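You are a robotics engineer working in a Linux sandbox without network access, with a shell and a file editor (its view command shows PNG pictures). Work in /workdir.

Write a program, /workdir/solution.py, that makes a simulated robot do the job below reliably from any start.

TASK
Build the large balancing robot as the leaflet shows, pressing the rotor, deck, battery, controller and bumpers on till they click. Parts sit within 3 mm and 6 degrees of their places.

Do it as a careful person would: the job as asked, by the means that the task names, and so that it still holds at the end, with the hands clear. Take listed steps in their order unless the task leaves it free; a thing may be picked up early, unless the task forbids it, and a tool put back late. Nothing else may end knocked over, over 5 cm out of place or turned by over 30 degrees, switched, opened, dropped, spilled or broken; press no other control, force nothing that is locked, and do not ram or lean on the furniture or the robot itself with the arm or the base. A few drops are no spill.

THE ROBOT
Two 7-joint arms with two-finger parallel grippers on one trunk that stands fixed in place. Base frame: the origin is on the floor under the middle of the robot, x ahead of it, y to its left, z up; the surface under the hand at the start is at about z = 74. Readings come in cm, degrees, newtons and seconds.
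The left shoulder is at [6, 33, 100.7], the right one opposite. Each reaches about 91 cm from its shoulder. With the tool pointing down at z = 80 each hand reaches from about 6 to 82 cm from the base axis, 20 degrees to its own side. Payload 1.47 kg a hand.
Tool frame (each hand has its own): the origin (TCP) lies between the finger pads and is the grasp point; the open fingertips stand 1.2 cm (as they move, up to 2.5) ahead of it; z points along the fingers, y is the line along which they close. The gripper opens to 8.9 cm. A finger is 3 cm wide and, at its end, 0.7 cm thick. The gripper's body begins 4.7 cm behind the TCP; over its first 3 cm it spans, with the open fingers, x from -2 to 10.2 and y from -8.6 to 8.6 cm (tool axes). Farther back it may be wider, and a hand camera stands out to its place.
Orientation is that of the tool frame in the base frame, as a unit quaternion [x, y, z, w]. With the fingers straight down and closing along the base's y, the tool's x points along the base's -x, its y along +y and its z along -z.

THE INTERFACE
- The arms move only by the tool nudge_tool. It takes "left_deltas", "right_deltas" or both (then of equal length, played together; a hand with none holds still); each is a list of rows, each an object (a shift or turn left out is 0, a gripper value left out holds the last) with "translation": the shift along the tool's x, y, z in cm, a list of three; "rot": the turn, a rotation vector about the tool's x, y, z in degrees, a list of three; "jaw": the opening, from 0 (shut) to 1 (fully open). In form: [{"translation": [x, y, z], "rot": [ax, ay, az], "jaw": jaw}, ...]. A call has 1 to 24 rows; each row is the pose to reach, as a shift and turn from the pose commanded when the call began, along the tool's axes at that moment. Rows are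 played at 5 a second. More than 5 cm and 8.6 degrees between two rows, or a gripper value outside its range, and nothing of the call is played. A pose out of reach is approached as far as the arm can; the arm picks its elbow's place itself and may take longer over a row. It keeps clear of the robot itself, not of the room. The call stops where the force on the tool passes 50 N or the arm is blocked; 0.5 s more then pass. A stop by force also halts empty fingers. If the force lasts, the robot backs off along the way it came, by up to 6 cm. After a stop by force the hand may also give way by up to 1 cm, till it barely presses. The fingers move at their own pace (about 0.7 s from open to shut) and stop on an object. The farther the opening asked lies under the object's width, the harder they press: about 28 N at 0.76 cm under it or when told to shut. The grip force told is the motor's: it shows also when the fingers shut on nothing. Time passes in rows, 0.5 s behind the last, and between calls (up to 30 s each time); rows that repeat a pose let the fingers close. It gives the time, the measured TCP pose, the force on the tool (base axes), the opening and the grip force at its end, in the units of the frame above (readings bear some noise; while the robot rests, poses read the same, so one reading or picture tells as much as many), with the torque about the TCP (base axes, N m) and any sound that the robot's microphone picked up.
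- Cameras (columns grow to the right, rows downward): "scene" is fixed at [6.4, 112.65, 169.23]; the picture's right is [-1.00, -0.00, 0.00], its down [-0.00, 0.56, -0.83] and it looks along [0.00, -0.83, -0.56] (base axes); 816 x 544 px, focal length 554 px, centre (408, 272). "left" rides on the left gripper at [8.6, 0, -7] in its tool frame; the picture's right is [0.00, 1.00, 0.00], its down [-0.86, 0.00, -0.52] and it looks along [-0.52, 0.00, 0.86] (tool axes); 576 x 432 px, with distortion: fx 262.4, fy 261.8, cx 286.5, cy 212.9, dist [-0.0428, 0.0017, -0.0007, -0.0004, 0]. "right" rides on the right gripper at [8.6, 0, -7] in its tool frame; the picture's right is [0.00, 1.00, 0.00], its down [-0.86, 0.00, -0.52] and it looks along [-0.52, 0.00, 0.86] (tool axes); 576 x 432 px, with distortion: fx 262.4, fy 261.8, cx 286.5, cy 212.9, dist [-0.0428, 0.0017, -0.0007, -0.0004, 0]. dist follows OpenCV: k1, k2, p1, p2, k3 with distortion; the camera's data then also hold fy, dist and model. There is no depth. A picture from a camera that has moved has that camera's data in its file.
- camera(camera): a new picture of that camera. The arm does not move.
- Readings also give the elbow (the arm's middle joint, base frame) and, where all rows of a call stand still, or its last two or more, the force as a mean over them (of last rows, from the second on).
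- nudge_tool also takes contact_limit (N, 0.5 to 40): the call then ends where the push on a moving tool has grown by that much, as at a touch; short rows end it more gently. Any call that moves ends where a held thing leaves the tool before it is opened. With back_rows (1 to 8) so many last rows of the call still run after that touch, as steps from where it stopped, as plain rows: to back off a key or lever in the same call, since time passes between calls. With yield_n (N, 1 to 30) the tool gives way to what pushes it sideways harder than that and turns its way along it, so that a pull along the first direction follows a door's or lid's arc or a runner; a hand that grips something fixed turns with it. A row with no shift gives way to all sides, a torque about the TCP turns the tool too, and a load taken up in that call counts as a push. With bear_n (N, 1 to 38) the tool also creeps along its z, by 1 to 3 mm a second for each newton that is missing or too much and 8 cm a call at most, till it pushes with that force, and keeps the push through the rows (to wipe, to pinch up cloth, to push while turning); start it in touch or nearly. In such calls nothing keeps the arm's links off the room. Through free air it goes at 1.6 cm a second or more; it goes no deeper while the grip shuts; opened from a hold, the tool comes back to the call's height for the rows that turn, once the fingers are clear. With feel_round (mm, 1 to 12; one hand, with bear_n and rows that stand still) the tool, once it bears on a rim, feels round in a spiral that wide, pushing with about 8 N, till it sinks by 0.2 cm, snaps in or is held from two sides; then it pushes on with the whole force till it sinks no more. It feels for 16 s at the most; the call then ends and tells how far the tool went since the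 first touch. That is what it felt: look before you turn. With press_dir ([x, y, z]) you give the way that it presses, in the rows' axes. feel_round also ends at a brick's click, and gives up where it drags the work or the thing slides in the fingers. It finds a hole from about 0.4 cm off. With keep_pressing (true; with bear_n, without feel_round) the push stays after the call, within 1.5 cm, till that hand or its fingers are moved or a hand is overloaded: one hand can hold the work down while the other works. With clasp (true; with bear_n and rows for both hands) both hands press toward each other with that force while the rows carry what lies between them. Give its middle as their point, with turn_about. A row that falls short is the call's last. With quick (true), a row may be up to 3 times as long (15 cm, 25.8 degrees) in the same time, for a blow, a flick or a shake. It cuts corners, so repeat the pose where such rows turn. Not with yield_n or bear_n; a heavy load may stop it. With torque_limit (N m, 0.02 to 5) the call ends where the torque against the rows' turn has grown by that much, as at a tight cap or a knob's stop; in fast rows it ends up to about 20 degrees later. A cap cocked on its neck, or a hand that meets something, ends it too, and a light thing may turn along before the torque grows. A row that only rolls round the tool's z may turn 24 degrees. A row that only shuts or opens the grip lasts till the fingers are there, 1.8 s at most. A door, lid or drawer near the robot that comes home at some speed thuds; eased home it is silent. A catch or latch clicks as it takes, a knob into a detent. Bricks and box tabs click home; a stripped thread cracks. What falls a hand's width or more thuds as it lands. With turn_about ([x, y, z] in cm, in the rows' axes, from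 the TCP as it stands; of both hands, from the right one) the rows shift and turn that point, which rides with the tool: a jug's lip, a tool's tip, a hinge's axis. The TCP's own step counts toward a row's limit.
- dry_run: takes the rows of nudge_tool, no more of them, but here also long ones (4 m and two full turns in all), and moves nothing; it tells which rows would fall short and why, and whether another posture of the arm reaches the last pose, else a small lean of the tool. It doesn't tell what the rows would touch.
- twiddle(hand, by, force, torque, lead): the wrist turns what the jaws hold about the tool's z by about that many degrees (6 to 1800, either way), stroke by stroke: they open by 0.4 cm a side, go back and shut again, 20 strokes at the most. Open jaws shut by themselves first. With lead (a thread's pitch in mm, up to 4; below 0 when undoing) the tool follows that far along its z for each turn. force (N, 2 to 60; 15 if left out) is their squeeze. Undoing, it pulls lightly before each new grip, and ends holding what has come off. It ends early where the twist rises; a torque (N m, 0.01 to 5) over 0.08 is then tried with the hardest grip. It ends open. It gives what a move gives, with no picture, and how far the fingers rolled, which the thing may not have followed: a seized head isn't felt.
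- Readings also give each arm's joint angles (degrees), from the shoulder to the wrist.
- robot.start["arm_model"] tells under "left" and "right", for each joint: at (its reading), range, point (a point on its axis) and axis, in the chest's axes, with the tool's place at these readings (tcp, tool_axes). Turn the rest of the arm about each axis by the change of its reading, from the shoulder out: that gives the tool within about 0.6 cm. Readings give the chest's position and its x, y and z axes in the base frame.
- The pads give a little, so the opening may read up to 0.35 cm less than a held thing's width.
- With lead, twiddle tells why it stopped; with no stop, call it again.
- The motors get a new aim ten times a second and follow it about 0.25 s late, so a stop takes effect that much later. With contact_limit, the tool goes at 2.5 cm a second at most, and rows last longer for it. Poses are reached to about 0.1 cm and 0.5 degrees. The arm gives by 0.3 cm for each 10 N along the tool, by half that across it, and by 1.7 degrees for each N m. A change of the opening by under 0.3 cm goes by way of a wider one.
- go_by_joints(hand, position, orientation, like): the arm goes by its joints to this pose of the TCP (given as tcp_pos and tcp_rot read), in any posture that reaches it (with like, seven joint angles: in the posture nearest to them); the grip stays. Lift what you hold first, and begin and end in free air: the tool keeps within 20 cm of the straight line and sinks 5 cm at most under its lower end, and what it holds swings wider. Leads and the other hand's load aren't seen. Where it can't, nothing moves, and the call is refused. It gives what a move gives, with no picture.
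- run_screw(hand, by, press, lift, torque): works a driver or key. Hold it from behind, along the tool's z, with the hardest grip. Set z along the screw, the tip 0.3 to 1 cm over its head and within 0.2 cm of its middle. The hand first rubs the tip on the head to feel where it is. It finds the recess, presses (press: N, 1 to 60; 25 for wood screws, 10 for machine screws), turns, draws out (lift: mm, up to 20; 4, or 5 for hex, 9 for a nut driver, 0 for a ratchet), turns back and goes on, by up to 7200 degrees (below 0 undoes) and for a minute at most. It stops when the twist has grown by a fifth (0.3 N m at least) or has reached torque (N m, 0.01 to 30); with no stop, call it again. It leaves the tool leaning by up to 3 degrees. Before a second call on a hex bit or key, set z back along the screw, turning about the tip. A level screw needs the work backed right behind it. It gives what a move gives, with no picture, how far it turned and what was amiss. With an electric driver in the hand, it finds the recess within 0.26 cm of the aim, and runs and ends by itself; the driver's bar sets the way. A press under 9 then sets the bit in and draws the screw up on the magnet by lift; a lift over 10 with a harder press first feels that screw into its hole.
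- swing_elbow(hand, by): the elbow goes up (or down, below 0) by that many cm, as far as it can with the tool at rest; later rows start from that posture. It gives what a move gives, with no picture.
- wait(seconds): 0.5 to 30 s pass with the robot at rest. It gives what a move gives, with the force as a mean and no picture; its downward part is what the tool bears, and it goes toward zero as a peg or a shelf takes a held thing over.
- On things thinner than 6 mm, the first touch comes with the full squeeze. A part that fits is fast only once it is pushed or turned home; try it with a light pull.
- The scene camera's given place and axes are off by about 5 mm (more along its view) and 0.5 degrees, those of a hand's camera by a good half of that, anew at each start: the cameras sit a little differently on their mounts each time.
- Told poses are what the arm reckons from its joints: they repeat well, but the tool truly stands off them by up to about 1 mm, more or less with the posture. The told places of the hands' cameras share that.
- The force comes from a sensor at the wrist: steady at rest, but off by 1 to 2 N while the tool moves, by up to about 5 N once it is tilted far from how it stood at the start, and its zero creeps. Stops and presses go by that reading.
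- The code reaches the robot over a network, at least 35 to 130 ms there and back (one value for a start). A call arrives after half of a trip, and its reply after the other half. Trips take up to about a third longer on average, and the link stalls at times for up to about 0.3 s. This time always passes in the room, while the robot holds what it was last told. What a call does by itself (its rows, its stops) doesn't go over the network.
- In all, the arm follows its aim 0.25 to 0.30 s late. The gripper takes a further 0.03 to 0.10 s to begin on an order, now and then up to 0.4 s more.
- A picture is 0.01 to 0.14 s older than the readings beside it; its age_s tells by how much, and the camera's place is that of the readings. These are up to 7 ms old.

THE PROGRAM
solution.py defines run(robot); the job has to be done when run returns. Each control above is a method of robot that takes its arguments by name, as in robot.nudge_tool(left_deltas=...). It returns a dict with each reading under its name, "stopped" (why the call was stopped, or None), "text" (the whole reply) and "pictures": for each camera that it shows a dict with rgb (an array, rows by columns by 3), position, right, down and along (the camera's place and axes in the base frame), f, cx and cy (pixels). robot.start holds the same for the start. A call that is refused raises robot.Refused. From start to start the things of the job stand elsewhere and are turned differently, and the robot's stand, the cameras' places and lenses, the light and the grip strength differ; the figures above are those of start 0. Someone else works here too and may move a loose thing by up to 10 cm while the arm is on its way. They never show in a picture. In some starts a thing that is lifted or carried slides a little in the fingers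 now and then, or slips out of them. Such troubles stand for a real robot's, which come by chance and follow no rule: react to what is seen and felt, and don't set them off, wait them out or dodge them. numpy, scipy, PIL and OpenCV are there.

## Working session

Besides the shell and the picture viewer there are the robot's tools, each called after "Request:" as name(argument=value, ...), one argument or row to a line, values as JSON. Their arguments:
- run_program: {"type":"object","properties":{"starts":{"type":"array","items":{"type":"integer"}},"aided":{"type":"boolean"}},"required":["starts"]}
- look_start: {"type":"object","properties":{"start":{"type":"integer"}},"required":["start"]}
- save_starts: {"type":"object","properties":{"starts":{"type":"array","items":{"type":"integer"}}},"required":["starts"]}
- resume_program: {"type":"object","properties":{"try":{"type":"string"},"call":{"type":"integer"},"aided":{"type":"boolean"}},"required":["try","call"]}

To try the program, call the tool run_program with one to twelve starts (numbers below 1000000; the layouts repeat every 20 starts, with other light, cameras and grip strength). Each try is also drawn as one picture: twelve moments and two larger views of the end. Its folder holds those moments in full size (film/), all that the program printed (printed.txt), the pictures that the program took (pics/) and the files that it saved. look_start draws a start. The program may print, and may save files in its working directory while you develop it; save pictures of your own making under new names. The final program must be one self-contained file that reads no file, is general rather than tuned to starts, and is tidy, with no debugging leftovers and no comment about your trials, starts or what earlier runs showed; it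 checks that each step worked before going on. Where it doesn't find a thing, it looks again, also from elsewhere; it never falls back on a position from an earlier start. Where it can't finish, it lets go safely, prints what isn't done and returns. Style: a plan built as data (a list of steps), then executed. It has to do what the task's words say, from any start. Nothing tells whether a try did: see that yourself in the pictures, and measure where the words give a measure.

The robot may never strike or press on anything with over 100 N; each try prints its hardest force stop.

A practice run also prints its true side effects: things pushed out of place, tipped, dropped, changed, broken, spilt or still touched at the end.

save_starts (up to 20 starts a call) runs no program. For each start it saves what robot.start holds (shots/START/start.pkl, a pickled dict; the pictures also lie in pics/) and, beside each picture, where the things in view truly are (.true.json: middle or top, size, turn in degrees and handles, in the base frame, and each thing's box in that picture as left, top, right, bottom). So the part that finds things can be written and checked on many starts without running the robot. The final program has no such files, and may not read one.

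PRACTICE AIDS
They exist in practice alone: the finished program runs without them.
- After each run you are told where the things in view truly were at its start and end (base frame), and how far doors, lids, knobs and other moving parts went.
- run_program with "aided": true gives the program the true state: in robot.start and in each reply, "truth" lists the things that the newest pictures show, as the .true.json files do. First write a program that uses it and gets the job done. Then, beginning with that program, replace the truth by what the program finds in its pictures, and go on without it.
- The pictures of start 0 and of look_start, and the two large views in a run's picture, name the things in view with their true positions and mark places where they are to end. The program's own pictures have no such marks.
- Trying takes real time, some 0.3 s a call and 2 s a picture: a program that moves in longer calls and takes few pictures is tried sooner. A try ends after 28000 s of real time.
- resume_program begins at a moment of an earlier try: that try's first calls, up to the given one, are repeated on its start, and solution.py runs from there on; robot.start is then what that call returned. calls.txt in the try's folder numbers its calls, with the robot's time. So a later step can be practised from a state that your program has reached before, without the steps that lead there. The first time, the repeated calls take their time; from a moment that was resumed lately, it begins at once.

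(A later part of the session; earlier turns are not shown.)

```bash
cd /workdir; cat src/i_build.py
```

```text
# ---------------------------------------------------------------- building

TRIES, PATIENCE_S = 12, 700
MOST_SKEW = 3.0
HOVER, LIFT = 0.5, 3.0
SNUG, LOOSE = (0.04, 0.05, 0.3, 0.1, 0.3, 0.2), (0.4, 0.05, 0.4, 0.05, 4.0, 0.05)
IN_SLOT = (0.005, 0.2, 0.03, 1.0, 0.02, 0.5)
PECKS = [(0, 0), (0, 0), (0.12, 0), (-0.12, 0), (0, 0.1), (0, -0.1), (0.22, 0), (-0.22, 0), (0, 0.2), (0, -0.2)]


def leeway(part, sigma):
    """How far a part may be off; the turn of a round one cannot be seen."""
    return (*sigma[:5], 0.01) if HANDLING[part.kind].turns == ROUND else sigma


def slides(arm):
    """The holds into which a load may have slid along the fingers."""
    return [pose(z=z) @ arm.gripped for z in np.arange(0.5, grip_in_use(arm).depth(), 0.6)]


def swings(arm):
    """The holds into which a load may have swung between the fingers; of a round one that cannot be seen."""
    pads = (0, 0, tip_reach(arm.held_width) - 1)
    angles = () if HANDLING[arm.load.kind].turns == ROUND else (-32, -20, -9, 0, 9, 20, 32)
    return [about(pads, pose(pitch=angle)) @ arm.gripped for angle in angles]


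def slumps(arm):
    """The holds into which a load may have slid, shifted and swung all at once."""
    shifts = itertools.product(np.arange(-3, 3.1, 1.5), np.arange(0, grip_in_use(arm).depth() + 1.5, 1.2))
    return [pose(x, 0, z) @ hold for x, z in shifts for hold in swings(arm)]


class Builder(Planner):
    """Carries out the moves, and checks each."""

    def measure_hold(self, arm, views):
        """Measures how the load lies in the fingers; False if the views do not show it."""
        load, tool = arm.load, views[0].tool
        others = self.without(load)

        def fitted(hold, sigma, reaches):
            trial = replace(load, pose=tool @ hold)
            share = fit([trial], views, others + [trial], leeway(load, sigma), reaches, tool)
            return share, share * sum(Edges(view, trial, others).found() for view in views), inv(tool) @ trial.pose

        usual = SNUG if len(views) == 1 else LOOSE
        share, merit, hold = fitted(arm.gripped, usual, (4, 2, 2))
        searches = [(slides, usual, 0.95, 1.1), (swings, LOOSE, 0.6, 1.4)]
        if len(views) > 1:
            searches.append((slumps, LOOSE, PLAINLY_SEEN, 1.4))
        for starts, sigma, doubtful, gain in searches:
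            for start in starts(arm) if share < doubtful else ():
                other = fitted(start, sigma, (6, 3, 2))
                if other[0] > max(share, WELL_SEEN) and other[1] > gain * merit:
                    share, merit, hold = other
                    arm.gripped = hold
        if share > SEEN:
            arm.hold, load.pose = hold, arm.pose @ hold
        return share > SEEN

    def close_on(self, grip, where):
        """From just short of a part at `where`, moves in and grips it; gives its pose in the tool frame."""
        arm, part, T = grip.arm, grip.part, where @ grip.tool
        arm.go(backed(T, grip.depth() + 1.5), 1.0, 6)
        if not (arm.go(backed(T, 0.6), 1.0, 5) and arm.go(T, 0.15, 4)) and untwist(inv(arm.pose) @ T)[2] > 0.3:
            arm.go(backed(arm.pose, 2))
            raise Setback(f'the fingers landed on something at the {part.kind}', part)
        arm.grip(0)
        if abs(arm.width - grip.width) > min(0.4, grip.width / 2):
            self.back_off(grip)
            raise Setback(f'the fingers missed the {part.kind}', part)
        kept_by_the_pads = [1, 0, 1, 0, 1, 0]
        return twist(untwist(inv(arm.pose) @ T) * kept_by_the_pads) @ inv(grip.tool)

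    def back_off(self, grip):
        grip.arm.load = None
        grip.arm.grip(grip.width + grip.opening)
        grip.arm.go(backed(grip.arm.aim, grip.depth() + 4), 2.0)

    def measure_part(self, part, view):
        """Measures from close by a part that is about to be picked up, and first the rack that it is in."""
        sigma = leeway(part, (1, 1, 0.03, 0.02, 0.02, 5)) if part.tilt() < 0.5 else (0.4, 0.4, 0.1, 2, 2, 4)
        if rack := part.base:
            share, (T,) = best_fit([rack], turned(rack), [view], self.without(rack), ON_TABLE, (8, 4, 2, 2))
            if share < WELL_SEEN:
                raise Setback(f'the {rack.kind} is not where it was', rack)
            move(self.group(rack), T @ inv(rack.pose))
            sigma = IN_SLOT if HANDLING[part.kind].edge_on else sigma
        trials, others = [replace(part, pose=change @ part.pose) for _, change in turned(part)], self.without(part)
        frame = pose(*part.middle(), yaw_of(part.pose))
        shares = [fit([trial], [view], others + [trial], sigma, (12, 6, 3, 2), frame) for trial in trials]
        if max(shares) < SEEN:
            raise Setback(f'the {part.kind} is not where it was', part)
        part.pose = part.origin = trials[int(np.argmax(shares))].pose

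    def approach(self, grip):
        """Brings the hand up to a part, and checks that it lies as was thought."""
        arm, part, before = grip.arm, grip.part, grip.part.pose
        T = backed(part.pose @ grip.tool, grip.depth() + 3)
        self.travel(arm, T)
        arm.grip(grip.width + grip.opening)
        if not arm.go(T, 2.0, 6):
            raise Setback(f'something is in the way of the {part.kind}', part)
        self.measure_part(part, arm.look())
        change = untwist(inv(before) @ part.pose)
        if np.linalg.norm(change[:3]) > 1 or np.linalg.norm(change[3:]) > 10:
            raise Setback(f'the {part.kind} lies otherwise than was thought')

    def pick(self, grip):
        arm, part = grip.arm, grip.part
        self.approach(grip)
        arm.take(part, self.close_on(grip, part.pose))
        part.base = None
        arm.to_height(arm.pose[2, 3] + LIFT, 0.6, 15)

    def drag(self, grip, where):
        """Sets the shut fingers lightly on a part, draws it along the table and looks where it went."""
        arm, part = grip.arm, grip.part
        shift = pose(*(where - part.pose)[:2, 3])
        self.approach(grip)
        T = part.pose @ grip.tool
        if arm.go(raised(T, 0.6), 1.0, 5) and not arm.to_height(T[2, 3] - 1.0, 0.1, 3):
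            arm.press(line(arm.aim, shift @ arm.aim, 0.6)[:24], 5)
            part.pose = shift @ part.pose
        arm.go(backed(arm.pose, 4), 2.0)
        self.find_again(part)

    def set_down(self, arm, where):
        """Puts the load down at a free place, by touch. The floor plate is carried there low."""
        part = arm.load
        if part is self.floor:
            arm.go(raised(where @ inv(arm.hold), LIFT), 1.0, 8)
        else:
            self.travel(arm, where @ inv(arm.hold))
        seen = self.measure_hold(arm, [arm.look()])
        T = where @ inv(arm.hold)
        arm.hover(raised(T, 1.0))
        arm.to_height(T[2, 3] - 1.5, 0.1, 4)
        self.back_off(replace(grip_in_use(arm), opening=PINCH_OPENING))
        if not seen or part.tilt() > 4 or abs(part.pose[2, 3] - TABLE_Z) > 0.4:
            raise Setback(f'the {part.kind} may not stand upright', part)
        level([part])

    def put_aside(self, arm):
        """Puts the load back where it came from, or else at a free place."""
        grip, part = grip_in_use(arm), arm.load
        spots = itertools.product(self.free_spots(part, [arm]), range(0, 360, 45))
        places = [part.origin] + [standing(grip, xy, yaw_of(part.pose) + turn) for xy, turn in spots]
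        self.set_down(arm, next((T for T in places if awkwardness(grip, T, self.without(part)) < np.inf), places[0]))

    def hand_over(self, giver, where, taker):
        """Holds the load up between the arms, where the other hand takes it."""
        part, arm = giver.load, taker.arm
        self.travel(giver, where @ inv(giver.hold))
        self.measure_hold(giver, [giver.look()])
        arm.grip(taker.width + taker.opening)
        arm.swing(backed(part.pose @ taker.tool, 18))
        arm.go(backed(part.pose @ taker.tool, taker.depth() + 3), 2.0, 6)
        seen = replace(part)
        if fit([seen], [arm.look()], self.without(part) + [seen], (0.2, 0.2, 0.2, 1, 1, 1), (8, 4, 2, 2)) < SEEN:
            seen = part
        try:
            hold = self.close_on(taker, seen.pose)
        except Setback as setback:
            part.fumbles += 1
            arm.go(backed(arm.pose, 12))
            raise Setback(setback, None if giver.load else part) from None
        given = replace(grip_in_use(giver), opening=PINCH_OPENING)
        arm.take(part, max((hold @ tumble for tumble in tumbles(part.kind)), key=lambda T: -T[2, 2]))
        self.back_off(given)
        giver.go(backed(giver.pose, 8))

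    def call_watcher(self, arm, hover):
        """Brings the free hand to where it sees from the side a load that hovers over its seat."""
        watcher = arm.partner
        for T in self.watching_poses(arm, hover)[:4]:
            try:
                watcher.grip(FULL_WIDTH)
                watcher.swing(T)
                return watcher
            except Setback:
                if not arm.load:
                    raise
        return None

    def measure_assembly(self, views):
        assembly = self.group(self.floor)
        level(assembly)
        if fit(assembly, views, self.scene, (0.7, 0.7, 0.1, 0.1, 0.1, 3)) < PLAINLY_SEEN:
            raise Setback('the assembly is not where it was', self.floor)

    def sight(self, arm, watcher):
        """Measures where the assembly stands; gives the views, the watcher's brought into line with the arm's."""
        assembly, views = self.group(self.floor), [arm.look()]
        self.measure_assembly(views)
        if watcher:
            view, seen = watcher.look(), [replace(thing) for thing in assembly]
            fit(seen, [view], self.without(*assembly) + seen, (0.2, 0.2, 0.2, 0.15, 0.15, 0.15), (4, 2, 2))
            view.pose = self.floor.pose @ inv(seen[0].pose) @ view.pose
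            views.append(view)
        return views

    def slide_home(self, arm, home, entry):
        """Lowers a part that lies loosely in its seat; True if it went in and came to rest."""
        if not arm.to_height(home + entry - 0.7, 0.1, 4):
            return False
        arm.ease(min(home + 0.6, arm.pose[2, 3]), 0.5, 6)
        return not arm.to_height(home - 0.6, 0.1, 4) and arm.pose[2, 3] < home + 0.3 * entry

    def grip_higher(self, arm, by):
        """Shifts the fingers up a load that rests in its seat, so that they do not touch down before it."""
        arm.grip(arm.held_width + RELEASE_OPENING)
        arm.to_height(arm.pose[2, 3] + by, 0.1, 6)
        arm.grip(0)
        arm.take(arm.load, pose(z=by) @ arm.hold)

    def press_home(self, arm, home, entry):
        """Presses a part on, harder each time; True if it clicked."""
        clicks = arm.clicks
        arm.to_height(home - 0.5, 0.1, 4)
        if arm.clicks == clicks and arm.pose[2, 3] > home + entry - 0.3:
            arm.press([arm.aim] * 3, 8, feel_round=3)
        if arm.clicks == clicks and arm.pose[2, 3] > home + entry - 0.15:
            return False
        for force in 12, 18, 20, 26:
            if force == 20 and arm.pose[2, 3] < home + 0.3:
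                self.grip_higher(arm, 0.3)
            arm.to_height(arm.pose[2, 3] - 2.2, 0.1, force)
            if arm.clicks > clicks:
                return True
        return False

    def insert(self, arm, seat):
        """Takes the load to its seat; where it does not go in, measures anew and tries beside."""
        part, handling = arm.load, HANDLING[arm.load.kind]
        lift = handling.entry + HOVER
        hover = raised(self.floor.pose @ seat @ inv(arm.hold), lift)
        self.travel(arm, hover)
        watcher = self.call_watcher(arm, hover) if handling.edge_on else None
        push = self.press_home if handling.clicks else self.slide_home
        for peck in [None, *PECKS]:
            views = self.sight(arm, watcher)
            self.measure_hold(arm, views)
            T = self.floor.pose @ seat @ pose(*peck or ()) @ inv(views[0].tool @ arm.hold) @ arm.pose
            if np.linalg.norm(untwist(inv(hover) @ T)[3:]) > 8:
                raise Setback(f'the {part.kind} has turned in the fingers')
            if not arm.hover(raised(T, lift)):
                arm.ease(arm.pose[2, 3] + LIFT, 0.5, 6)
            elif not peck:
                continue
            else:
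                arm.settle(raised(T, lift), apply(arm.hold, (0, 0, handling.entry / 3)))
                if push(arm, T[2, 3], handling.entry):
                    return self.release(arm, seat, watcher)
                if not arm.ease(T[2, 3] + lift, 0.5, 6):
                    self.back_off(grip_in_use(arm))
                    raise Setback(f'the {part.kind} is stuck', part)
            if part.is_tall() and not watcher:
                watcher = self.call_watcher(arm, hover)
        if handling.clicks:
            self.put_aside(arm)
        raise Setback(f'the {part.kind} does not go into its seat', self.floor)

    def is_seated(self, part, seat):
        """Whether a part is in this seat, as far as a picture tells; it cannot be lower than the seat."""
        T = self.floor.pose @ seat
        x, y, z = part.middle() - apply(T, part.shape.middle)
        turns = itertools.product(range(0, 360, HANDLING[part.kind].turns), tumbles(part.kind))
        angle = min(np.linalg.norm(untwist(inv(T @ pose(yaw=yaw) @ tumble) @ part.pose)[3:]) for yaw, tumble in turns)
        return np.linalg.norm([x, y, max(z, 0)]) < 0.38 and angle < 5

    def release(self, arm, seat, watcher):
        """Lets the load go in its seat; if it is of those that do not click, looks whether it sits there."""
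        part = arm.load
        self.back_off(grip_in_use(arm))
        part.base, part.pose = self.floor, self.floor.pose @ seat
        if not HANDLING[part.kind].clicks:
            views = self.sight(arm, watcher)
            trial = replace(part)
            share = fit([trial], views, self.without(part) + [trial], (0.1, 0.1, 0.3, 0.5, 0.5, 1), (6, 3, 2))
            if share < SEEN or not self.is_seated(trial, seat):
                part.base = None
                raise Setback(f'the {part.kind} does not seem to sit in its seat', part)
        level(self.group(self.floor))

    def skew(self, post, views):
        """How far a seated post is turned on its rod."""
        seen, sigma = replace(post), (0.1, 0.1, 0.1, 0.3, 0.3, 10)
        fit([seen], views, self.without(post) + [seen], sigma, (3, 2, 2), pose(*post.middle()))
        return abs(untwist(inv(post.pose) @ seen.pose)[5])

    def stroke(self, grip):
        """Pinches a seated post lightly and slides the pads down it, which turns it square to them."""
        arm, post = grip.arm, grip.part
        self.travel(arm, backed(post.pose @ grip.tool, 4))
        arm.grip(grip.width + grip.opening)
        arm.hover(backed(post.pose @ grip.tool, 4))
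        self.sight(arm, None)
        above = backed(post.pose @ grip.tool, 2)
        arm.hover(above)
        arm.settle(above, (0, 0, 0))
        if arm.go(backed(arm.aim, -2), 0.3, 4):
            arm.grip(grip.width - 0.22)
            arm.go(backed(arm.aim, -1.2), 0.2, 15)
        self.back_off(grip)

    def square_posts(self):
        """Strokes the posts that the faces have turned on their rods; True if it saw none such."""
        views = self.look_at(self.floor.pose[:2, 3], 99)
        self.measure_assembly(views)
        skewed = [part for part in self.scene if part.kind == 'post' and self.skew(part, views) > MOST_SKEW]
        level(self.group(self.floor))
        for post in skewed:
            for _, grip in self.pickups(strip_grips(self.arms, post))[:1]:
                self.stroke(grip)
        return not skewed

    def carry_out(self, move):
        arm = move.grip.arm
        if not move.grip.width:
            return self.drag(move.grip, move.goal)
        if not arm.load:
            self.pick(move.grip)
        if move.taker:
            self.hand_over(arm, move.goal, move.taker)
        elif move.step:
            self.insert(arm, move.goal)
        else:
            self.set_down(arm, move.goal)

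    def persist(self, attempt, tries=TRIES):
        """Repeats an attempt till it finds its aim met, and looks anew after each setback; False if it never does."""
        missing, deadline = [], self.arms[0].clock + PATIENCE_S
        for _ in itertools.takewhile(lambda _: self.arms[0].clock < deadline, range(tries)):
            try:
                while missing:
                    self.find_again(missing[-1])
                    missing.pop()
                if attempt():
                    return True
            except Setback as setback:
                print(f'Setback: {setback}.')
                missing += [setback.thing] if setback.thing else []
        return False

    def prepare(self):
        """Makes one move towards a table with room to build; True if none is needed."""
        if move := self.make_room():
            self.carry_out(move)
        return not move

    def build(self, steps):
        """Does one of these steps, which are of one kind, and gives it back."""
        parts = [thing for thing in self.scene if thing.kind == steps[0].kind and thing.base is not self.floor]

        def done():
            by_sight = not (self.holder() or HANDLING[steps[0].kind].clicks)
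            return [(part, step) for part, step in itertools.product(parts, steps)
                    if (by_sight or part.base is self.floor) and self.is_seated(part, step.seat)]

        def advance():
            if not done():
                self.carry_out(self.choose(steps, parts))
            return done()

        if steps[0].covers_posts and not self.persist(self.square_posts, 5):
            print('A post may not stand square on its rod.')
        if not self.persist(advance):
            raise Unfinished(f'a {steps[0].kind} could not be fitted in many tries')
        part, step = done()[0]
        part.base, part.pose = self.floor, self.floor.pose @ step.seat
        return step

    def let_go(self):
        """Puts down whatever a hand still holds, and takes both hands out of the way."""
        if arm := self.holder():
            with contextlib.suppress(Setback):
                self.put_aside(arm)
        for arm in self.arms:
            with contextlib.suppress(Setback):
                self.park(arm)
```

```bash
cd /workdir; cat src/h_choose.py src/f_plan.py
```

```text
# ---------------------------------------------------------------- choosing hand and grip

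PICK_OPENING, PINCH_OPENING, RELEASE_OPENING = 1.6, 1.0, 0.8
MOST_LEAN, MOST_SEATING_LEAN = 62, 30
MEETING = (44, 0, 108)
RODS = np.c_[CORNERS, np.zeros(4)]
PILLARS = [Thing('shoulder', SHAPES['shoulder'], pose(x, y, TABLE_Z)) for x, y, _ in SHOULDERS.values()]


@dataclass(eq=False)
class Grip:
    arm: Arm
    part: Thing
    tool: np.ndarray     # the tool's pose in the part's frame
    width: float
    opening: float = PICK_OPENING

    def hand(self, where):
        """The open hand, with the part at `where`."""
        return self.arm.hand(where @ self.tool, self.width + self.opening)

    def depth(self):
        """How far the part reaches in past the fingertips."""
        return tip_reach(self.width) - apply(inv(self.tool), self.part.shape.corners)[:, 2].min()


@dataclass
class Move:
    """A grip, and where its part is to go: onto the assembly, to the other hand or onto the table."""
    grip: Grip
    goal: np.ndarray       # in the floor plate's frame if there is a step, else in the base frame
    step: Step = None
    taker: Grip = None


def grip_in_use(arm):
    return Grip(arm, arm.load, inv(arm.hold), arm.held_width, RELEASE_OPENING)


def grips(arms, part, leans=(0,)):
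    """The grips from above, with which a part is seated if they do not lean."""
    x, y, z = HANDLING[part.kind].spot
    found = []
    for arm, (yaw, width), lean in itertools.product(arms, HANDLING[part.kind].widths.items(), leans):
        tips = tool_pose(x, y, z + 1.5 * abs(np.sin(np.radians(lean))), yaw, lean)
        found.append(Grip(arm, part, backed(tips, tip_reach(width)), width))
    return found


def pinches(arms, part):
    """Other grips on a part, as it lies, that keep the fingers above the table."""
    found = []
    for (point, axis, width), yaw, pitch in itertools.product(PINCHES[part.kind], (0, 180), range(-60, 61, 15)):
        closing = part.pose[:3, :3] @ axis
        tips = tool_pose(0, 0, 0, np.degrees(np.arctan2(-closing[0], closing[1])))
        tips = pose(*apply(part.pose, point)) @ turn_onto(tips[:3, 1], closing) @ tips @ pose(yaw=yaw, pitch=pitch)
        tips = tips @ pose(x=1.1 * tips[2, 0])
        if lean_of(tips) < MOST_LEAN:
            room = (tips[2, 3] - TABLE_Z - np.abs(tips[2, :2]) @ [1.5, width / 2 + 1.1]) / -tips[2, 2]
            for depth in {min(depth, room) for depth in (0.4, 1.2) if room > 0.12}:
                tool = inv(part.pose) @ backed(tips, tip_reach(width) - depth)
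                found += [Grip(arm, part, tool, width, PINCH_OPENING) for arm in arms]
    return [grip for grip in found if gap(grip.hand(part.pose), part) > 0.2]


def strip_grips(arms, post):
    """The grips on a seated post that take only its outer strip, and so pass the faces in its slots."""
    outward = np.sign(apply(inv(post.pose), post.base.middle())[:2]) * -1.88
    found = []
    for arm, (yaw, width) in itertools.product(arms, HANDLING[post.kind].widths.items()):
        tips = tool_pose(*outward * np.abs(pose(yaw=yaw)[:2, 0]), POST_LENGTH - 1.2, yaw)
        found.append(Grip(arm, post, backed(tips, tip_reach(width)), width, PINCH_OPENING))
    return found


def fingertip_holds(arms, part):
    """The ways to set the shut fingers on top of a part."""
    points = np.unique(apply(part.pose, [point for point, _, _ in PINCHES[part.kind]]).round(2), axis=0)
    leans = [pose(pitch=angle) for angle in (0, -20, 20, -40, 40)] + [pose(roll=angle) for angle in (-48, 48)]
    found = []
    for x, y, _ in points:
        top = 200 - min(cast([part], [x, y, 200] + 0.5 * side, -Z[None])[0][0] for side in (X, -X, Y, -Y))
        for yaw, lean in itertools.product(range(0, 360, 30), leans if top > TABLE_Z else ()):
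            tips = tool_pose(x, y, top, yaw) @ lean
            lowest_edge = np.sign(tips[2, :2].round(3)) * [1.5, 0.6]
            found += [Grip(arm, part, inv(part.pose) @ tips @ pose(*lowest_edge, -tip_reach(0)), 0, 0) for arm in arms]
    return [grip for grip in found if gap(grip.hand(part.pose), part) > -0.15]


def awkwardness(grip, where, obstacles):
    """How bad it is to work with this grip on its part at `where`; inf if it cannot be done."""
    arm, tool, part = grip.arm, where @ grip.tool, replace(grip.part, pose=where)
    above = raised(tool, max(2, CLEAR_Z - part.lowest()))
    if lean_of(tool) > MOST_LEAN or not (arm.reaches(tool) and arm.reaches(above, ARM_SPAN + 0.8)):
        return np.inf
    hand = grip.hand(where)
    room = min(gap(hand, other) for other in obstacles + PILLARS)
    if room < 0.15 or hand.lowest() < TABLE_Z - 0.1:
        return np.inf
    eye = apply(tool, CAMERA_MOUNT[:3, 3])
    sight = apply(where, [0, 0, 0.5]) - eye
    hidden = cast(obstacles, eye, unit(sight)[None])[0][0] < np.linalg.norm(sight) - 2
    across = max(0, np.sign(arm.shoulder[1]) * -arm.heading(tool) - 50) / 5
    return (1 / room + hidden + across + (arm.roll(tool) / 150) ** 4 + max(0, arm.stretch(above) - 55) / 5
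            + lean_of(tool) / 6)


def hand_clear(grip, where):
    """The part's pose on the table, or as little above it as the hand needs."""
    return raised(where, np.clip(TABLE_Z - grip.hand(where).lowest(), 0, 1.2))


def standing(grip, xy, yaw):
    return hand_clear(grip, pose(*xy, TABLE_Z, yaw))


class Planner(Bench):
    """Works out the next move from how things stand."""

    def pickups(self, choice, also=()):
        return ranked((awkwardness(grip, grip.part.pose, [*self.without(grip.part), *also]), grip) for grip in choice)

    def held(self):
        """The grip that a hand has already, as a pickup that costs nothing."""
        return [(0, grip_in_use(arm)) for arm in self.arms if arm.load]

    def openness(self, things):
        """For each cell of the grid, how far it is from the table's edge and from these things."""
        free = covered(self.table.corners)
        for thing in things:
            free &= ~covered(thing.outline(), 3.0 * thing.is_tall())
        return cv2.distanceTransform(np.uint8(free), cv2.DIST_L2, 5) * CELL

    def free_spots(self, part, arms, also=()):
        """A few places on the table with room for a part, in reach of these arms and near the assembly."""
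        room = self.openness([*self.without(part), *also]) - np.hypot(*part.shape.corners.T[:2]).max()
        merit = np.minimum(room, 4) - np.linalg.norm(GRID - self.floor.pose[:2, 3], axis=-1) / 20
        usable = np.all([room > 0.5, *(np.abs(arm.distance(GRID) - 45) < 17 for arm in arms)], 0)
        spots = []
        while usable.any() and len(spots) < 6:
            spots.append(GRID[usable][merit[usable].argmax()])
            usable &= np.linalg.norm(GRID - spots[-1], axis=-1) > 4
        return spots

    def to_seat(self, grip, steps, known):
        """The moves that seat a part with this grip; `known` keeps the costs already worked out."""
        grip = replace(grip, opening=RELEASE_OPENING)
        for step, yaw in itertools.product(steps, range(0, 360, HANDLING[grip.part.kind].turns)):
            seat = step.seat @ pose(yaw=yaw)
            key = grip.arm, grip.width, *(seat @ grip.tool).round(2).flat
            if key not in known:
                known[key] = awkwardness(grip, self.floor.pose @ seat, self.without(grip.part))
            if lean_of(seat @ grip.tool) < MOST_SEATING_LEAN:
                yield known[key], Move(grip, seat, step)

    def to_table(self, grip, seatings, spots):
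        """The moves to a spot from which the part can be taken with one of the grips that seat it."""
        others = self.without(grip.part)
        for xy in [] if HANDLING[grip.part.kind].edge_on else spots:
            options = []
            for where in (standing(grip, xy, yaw) for yaw in range(0, 360, 30)):
                if (cost := awkwardness(grip, where, others)) < np.inf:
                    onward = [more + awkwardness(taker, where, others) for more, taker in seatings]
                    options.append((cost + min(onward), Move(grip, where)))
            if ranked(options):
                return options
        return []

    def to_partner(self, grip, seating_cost):
        """The moves by which the other hand takes the part in the air, with a grip from its top."""
        giver, hand = grip.arm, grip.hand(np.eye(4))
        towards = unit(giver.partner.shoulder - giver.shoulder)
        takers = grips([giver.partner], grip.part)
        for tumble, plain, short in itertools.product(tumbles(grip.part.kind), takers, (0, 0.42)):
            taker = replace(plain, tool=tumble @ backed(plain.tool, short))
            if (room := min(gap(hand, one.hand(np.eye(4))) for one in (taker, replace(taker, opening=0)))) < 0.25:
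                continue
            onward = min(seating_cost(plain), 15) + 1 / room + (1 - tumble[2, 2]) + 8 * short
            upright = turn_onto(grip.tool[:3, 2] - taker.tool[:3, 2], towards)
            for turn in range(0, 360, 15):
                where = pose(pitch=turn) @ upright
                where = pose(*(MEETING - apply(where, grip.part.shape.middle))) @ where
                poses = [(one.arm, backed(where @ one.tool, back)) for one in (grip, taker) for back in (0, 18)]
                if all(arm.reaches(T) and lean_of(T) < 95 for arm, T in poses):
                    yield onward + sum((arm.roll(T) / 150) ** 4 + lean_of(T) / 90 for arm, T in poses), Move(
                        grip, where, taker=taker)

    def to_clearing(self, grip, spots, most_tilt):
        """The moves that leave a part in the open, where it sinks onto a broad side with at most this tilt."""
        part, others, size = grip.part, self.without(grip.part), grip.part.shape.high - grip.part.shape.low
        for lean in range(-60, 61, 15):
            held = replace(part, pose=tool_pose(0, 0, 0, 0, lean) @ inv(grip.tool))
            lying = replace(part, pose=resting(part.shape, held.pose))
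            sinks = np.linalg.norm(untwist(inv(held.pose) @ lying.pose)[3:])
            if np.abs(lying.pose[2, :3]) @ size < 1.9 * size.min() and lying.tilt() < most_tilt and sinks < 35:
                centred = pose(*-held.middle()[:2], TABLE_Z - held.lowest()) @ held.pose
                for xy, yaw in itertools.product(spots[:2], range(0, 360, 45)):
                    where = hand_clear(grip, pose(*xy, 0, yaw) @ centred)
                    yield awkwardness(grip, where, others) + (lying.tilt() + 2 * sinks) / 5, Move(grip, where)

    def to_open(self, part):
        """The best move that draws a hemmed-in part towards open ground; None if there is none."""
        others, outline, goals = self.without(part), part.outline(), []
        openness = np.minimum(self.openness(others), 5)

        def room(shift):
            return openness[tuple(np.round(((outline + shift)[:, :2] - GRID[0, 0]) / CELL).astype(int).T)].mean()

        lie = cv2.minAreaRect(np.float32(outline[:, :2]))[2]
        for yaw in lie + np.arange(0, 360, 22.5):
            for length in range(1, 13):
                shift = length * pose(yaw=yaw)[:3, 0]
                trial = replace(part, pose=pose(*shift + 0.2 * Z) @ part.pose)
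                blocked = min(gap(trial, other) for other in others) < -0.15
                if blocked or self.table.distance(outline + shift).max() > -2:
                    break
                if length % 3 == 0 and room(shift) > room(0) + 0.15:
                    goals.append((length / 12 - room(shift), shift))
        holds = self.pickups(fingertip_holds(self.arms, part))
        for (_, shift), (_, grip) in itertools.product(ranked(goals), holds[:40]):
            if all(awkwardness(grip, pose(*share * shift) @ part.pose, others) < np.inf for share in (1, 0.66, 0.33)):
                return Move(grip, pose(*shift) @ part.pose)
        return None

    def choose_for(self, part, steps):
        """The best move that seats this part, or else brings it nearer to that; None if there is none."""
        known = {}

        def seating_cost(grip):
            return min((cost for cost, _ in self.to_seat(grip, steps, known)), default=np.inf)

        def best(starts, way):
            onward = ((cost, ranked(way(grip))) for cost, grip in starts)
            options = ((cost + moves[0][0], moves[0][1]) for cost, moves in onward if moves)
            return next((move for _, move in ranked(itertools.islice(options, 12))), None)

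        held = self.held()
        if move := best(held or self.pickups(grips(self.arms, part)), lambda grip: self.to_seat(grip, steps, known)):
            return move
        seatings = ranked((seating_cost(grip), grip) for grip in grips(self.arms, part))[:4]
        if not seatings:
            return None
        starts = held or self.pickups(grips(self.arms, part, (0, -12, 12, -24, 24)) + pinches(self.arms, part))
        spots = self.free_spots(part, self.arms)
        ways = [(starts[:30], lambda grip: self.to_table(grip, seatings, spots)),
                (starts, lambda grip: self.to_clearing(grip, spots, part.tilt() - 30)),
                (starts, lambda grip: self.to_clearing(grip, spots, part.tilt() + 30))]
        ways.insert(3 if part.fumbles > 1 else int(part.tilt() < 45),
                    (starts, lambda grip: self.to_partner(grip, seating_cost)))
        return next(filter(None, itertools.starmap(best, ways)), None)

    def choose(self, steps, parts):
        """The next move towards one of these steps: with the part in work, else the easiest to pick up."""
        def order(part):
            return part.origin is None, min([np.inf] + [cost for cost, _ in self.pickups(grips(self.arms, part))])

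        parts = [grip.part for _, grip in self.held()] or sorted(parts, key=order)
        for part in parts:
            if move := self.choose_for(part, steps) or not (self.holder() or part.base) and self.to_open(part):
                return move
        raise Setback(f'no hand can bring a {steps[0].kind} to its seat', None if self.holder() else parts[0])

    def floor_shift(self):
        """The least shift that brings the rods within reach of the racks' arm, and the loose parts in its way."""
        rack = next(thing for thing in self.scene if thing.kind == 'face rack')
        arm = min(self.arms, key=lambda arm: arm.distance(rack.pose[:2, 3]))
        reach = WRIST_ASIDE + np.sqrt(ARM_SPAN ** 2 - (CLEAR_Z + POST_LENGTH + WRIST_BEHIND - arm.shoulder[2]) ** 2)
        rods, plate = apply(self.floor.pose, RODS), apply(self.floor.pose, 1.17 * RODS)
        if arm.distance(rods[:, :2]).max() < reach:
            return np.zeros(3), []
        others = [(other, other.outline()) for other in self.without(self.floor) if not other.base]
        options = []
        for shift in np.mgrid[-25:25.0, -25:25.0, :1].reshape(3, -1).T:
            if arm.distance((rods + shift)[:, :2]).max() < reach - 2.5 and self.table.distance(plate + shift).max() < 0:
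                there, swept = footprint(plate + shift), footprint(np.r_[plate, plate + shift])
                in_way = [other for other, points in others
                          if there.distance(points).min() < (2.5 if other.kind in HANDLING else 0.7)
                          or (other.is_tall() and swept.distance(points).min() < 0.2)]
                if all(other.kind in HANDLING for other in in_way):
                    options.append((np.linalg.norm(shift) + 6 * len(in_way), shift, in_way))
        if not options:
            raise Unfinished('the floor plate cannot be brought within reach')
        return ranked(options)[0][1:]

    def make_room(self):
        """The next move towards a floor plate within reach that will hem no part in; None if there is none."""
        shift, in_way = self.floor_shift()
        goal = at_height(pose(*shift) @ self.floor.pose, TABLE_Z)
        built = [Thing(step.kind, SHAPES[step.kind], goal @ step.seat) for step in PLAN]
        hemmed_in = [part for part in self.scene if part.kind == PLAN[-1].kind
                     and not self.pickups(grips(self.arms, part), built)]
        parts = in_way or ([self.floor] if shift.any() else hemmed_in)
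        for _, grip in self.held() or self.pickups([grip for part in parts for grip in grips(self.arms, part)]):
            part = grip.part
            places = [standing(grip, xy, yaw_of(part.pose)) for xy in self.free_spots(part, [grip.arm], built)]
            for where in [goal] if part is self.floor else places:
                if awkwardness(grip, where, self.without(part)) < np.inf:
                    return Move(grip, where)
        return None

    def watching_poses(self, arm, hover):
        """Poses from which the other hand's camera sees from the side what this arm holds at `hover`."""
        watcher, hand, options = arm.partner, arm.hand(raised(hover, -POST_LENGTH)), []
        for yaw, lean in itertools.product(range(0, 360, 10), (20, 32)):
            T = tool_pose(0, 0, 0, yaw, lean)
            T = pose(*(apply(hover, arm.hold[:3, 3]) - apply(T @ CAMERA_MOUNT, [0, 0, 32]))) @ T
            facing = abs(np.sin(np.radians(yaw - yaw_of(hover))))
            if facing > 0.6 and watcher.reaches(T):
                if min(gap(watcher.hand(T, FULL_WIDTH), other) for other in [*self.scene, hand]) > 3.5:
                    options.append((watcher.stretch(T) / 20 - facing + (watcher.roll(T) / 150) ** 4, T))
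        return [T for _, T in ranked(options)]


# ---------------------------------------------------------------- the plan

@dataclass(frozen=True)
class Handling:
    """How a kind of part is gripped, in its own frame, and how it goes onto the assembly."""
    spot: tuple            # x and y of the grip, and the height of the fingertips
    widths: dict           # its width between the fingers, by the tool's yaw
    turns: int = 360       # the yaw after which it is the same again
    tumbles: int = 360     # the same for a turn about its y
    entry: float = 0.0     # how far above its seat it first meets the assembly
    clicks: bool = False
    edge_on: bool = False  # the camera of the hand that holds it sees only its edge


ROUND = 30


def all_round(width):
    return dict.fromkeys(range(0, 360, ROUND), width)


HANDLING = {
    'floor': Handling((0, 0, FLOOR_TOP + 0.1), {90: 3.58, 270: 3.58}),
    'rotor': Handling((0, 0, 0.55), all_round(2.0), ROUND, entry=1.35, clicks=True),
    'deck': Handling((0, 1.6, 0.5), {90: 3.95, 270: 3.95}, entry=1.2, clicks=True),
    'battery': Handling((0, 0, 3.6), {0: 2.0, 90: 3.4, 180: 2.0, 270: 3.4}, 180, entry=1.1, clicks=True),
    'controller': Handling((0, 0, 0.3), {90: 4.2, 270: 4.2}, entry=0.65, clicks=True),
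    'post': Handling((0, 0, 7.8), dict.fromkeys((0, 90, 180, 270), 1.6), 90, 180, entry=13.45),
    'drive face': Handling((0, 0, 10.1), {0: 0.3, 180: 0.3}, 360, 90, entry=12.1, edge_on=True),
    'plain face': Handling((0, 0, 8.5), {0: 0.3, 180: 0.3}, 180, 90, entry=12.1, edge_on=True),
    'top': Handling((0, 0, 0.42), all_round(2.5), 90, entry=1.35),
    'bumper': Handling((0, 0, 0.15), all_round(2.19), ROUND, entry=1.05, clicks=True),
}

# Where else a part that has fallen over can be pinched: a point, the axis of closing and the width.
X, Y, Z = np.eye(3)
DIAMETERS = [pose(yaw=yaw)[:3, 0] for yaw in range(0, 180, ROUND)]
FACE_PINCHES = [(apply(about((0, 0, POST_LENGTH / 2), pose(pitch=turn)), point), axis, width)
                for turn in (0, 90, 180, 270)
                for point, axis, width in (((0, 0, 0.6), X if turn % 180 else Z, 1.2), ((0, 0, 0.6), Y, 0.3),
                                           ((5.2, 0, 0.9), Y, 0.3))]
PINCHES = {
    'rotor': [*(((0, 0, 0.22), axis, 7.57) for axis in DIAMETERS),
              *(((0, 0, 0.22) + side * axis, Z, 0.45) for axis in DIAMETERS for side in (-3.1, 3.1))],
    'deck': [*(((0, y, 0.2), X, 5.62) for y in (-3.5, 0, 3.5)), ((0, 1.95, 1.0), Y, 2.55), ((0, -1.97, 0.9), Y, 2.39),
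             *(((x, y, 0.2), Z, 0.4) for x in (-2.0, 2.0) for y in (-4.1, 4.1))],
    'battery': [*(((0, 0, z), axis, width) for z in (0.7, 3.15, 5.6) for axis, width in ((X, 3.4), (Y, 2.0))),
                ((0, 0, 3.15), Z, 6.3)],
    'controller': [((0, 0, 0.93), X, 4.2), ((0, 0, 0.93), Y, 2.6)],
    'post': [((0, 0, z), axis, 1.6) for z in (0.8, 2.5, 4.5, 7.6, 9.6, 11.3) for axis in (X, Y)],
    'drive face': FACE_PINCHES + [((0, -1.27, POST_LENGTH / 2), axis, 7.55) for axis in (X, Z)],
    'plain face': FACE_PINCHES,
    'top': [(side * axis + 0.15 * Z, axis, 1.62) for side in (-6.49, 6.49) for axis in (X, Y)],
    'bumper': [((0, 0, z), axis, 2.19) for z in (-0.1, 0.5) for axis in DIAMETERS],
}


@dataclass(eq=False)
class Step:
    """A part and its seat in the frame of the floor plate, whose front is towards -y."""
    kind: str
    seat: np.ndarray
    covers_posts: bool = False


# Steps of the same kind may be done in any order.
DECK_Z, TOP_Z = 4.8, FLOOR_TOP + POST_LENGTH
PLAN = [
    Step('rotor', pose(0, 0, 2.68)),
    Step('deck', pose(0, 0.04, DECK_Z)),
    Step('battery', pose(0, 2.0, DECK_Z + 0.5)),
    Step('controller', pose(0, -1.94, DECK_Z + 0.58)),
    *(Step('post', pose(x, y, FLOOR_TOP)) for x, y in CORNERS),
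    Step('drive face', pose(0, ROD_AT, FLOOR_TOP)),
    Step('drive face', pose(ROD_AT, 0, FLOOR_TOP, -90)),
    Step('plain face', pose(0, -ROD_AT, FLOOR_TOP)),
    Step('plain face', pose(-ROD_AT, 0, FLOOR_TOP, 90)),
    Step('top', pose(0, 0, TOP_Z), covers_posts=True),
    *(Step('bumper', pose(x, y, TOP_Z + 0.3)) for x, y in CORNERS),
]


def tumbles(kind):
    """The turns end over end, in its own frame, after which a part is the same again."""
    return [about((0, 0, SHAPES[kind].middle[2]), pose(pitch=angle)) for angle in range(0, 360, HANDLING[kind].tumbles)]
```

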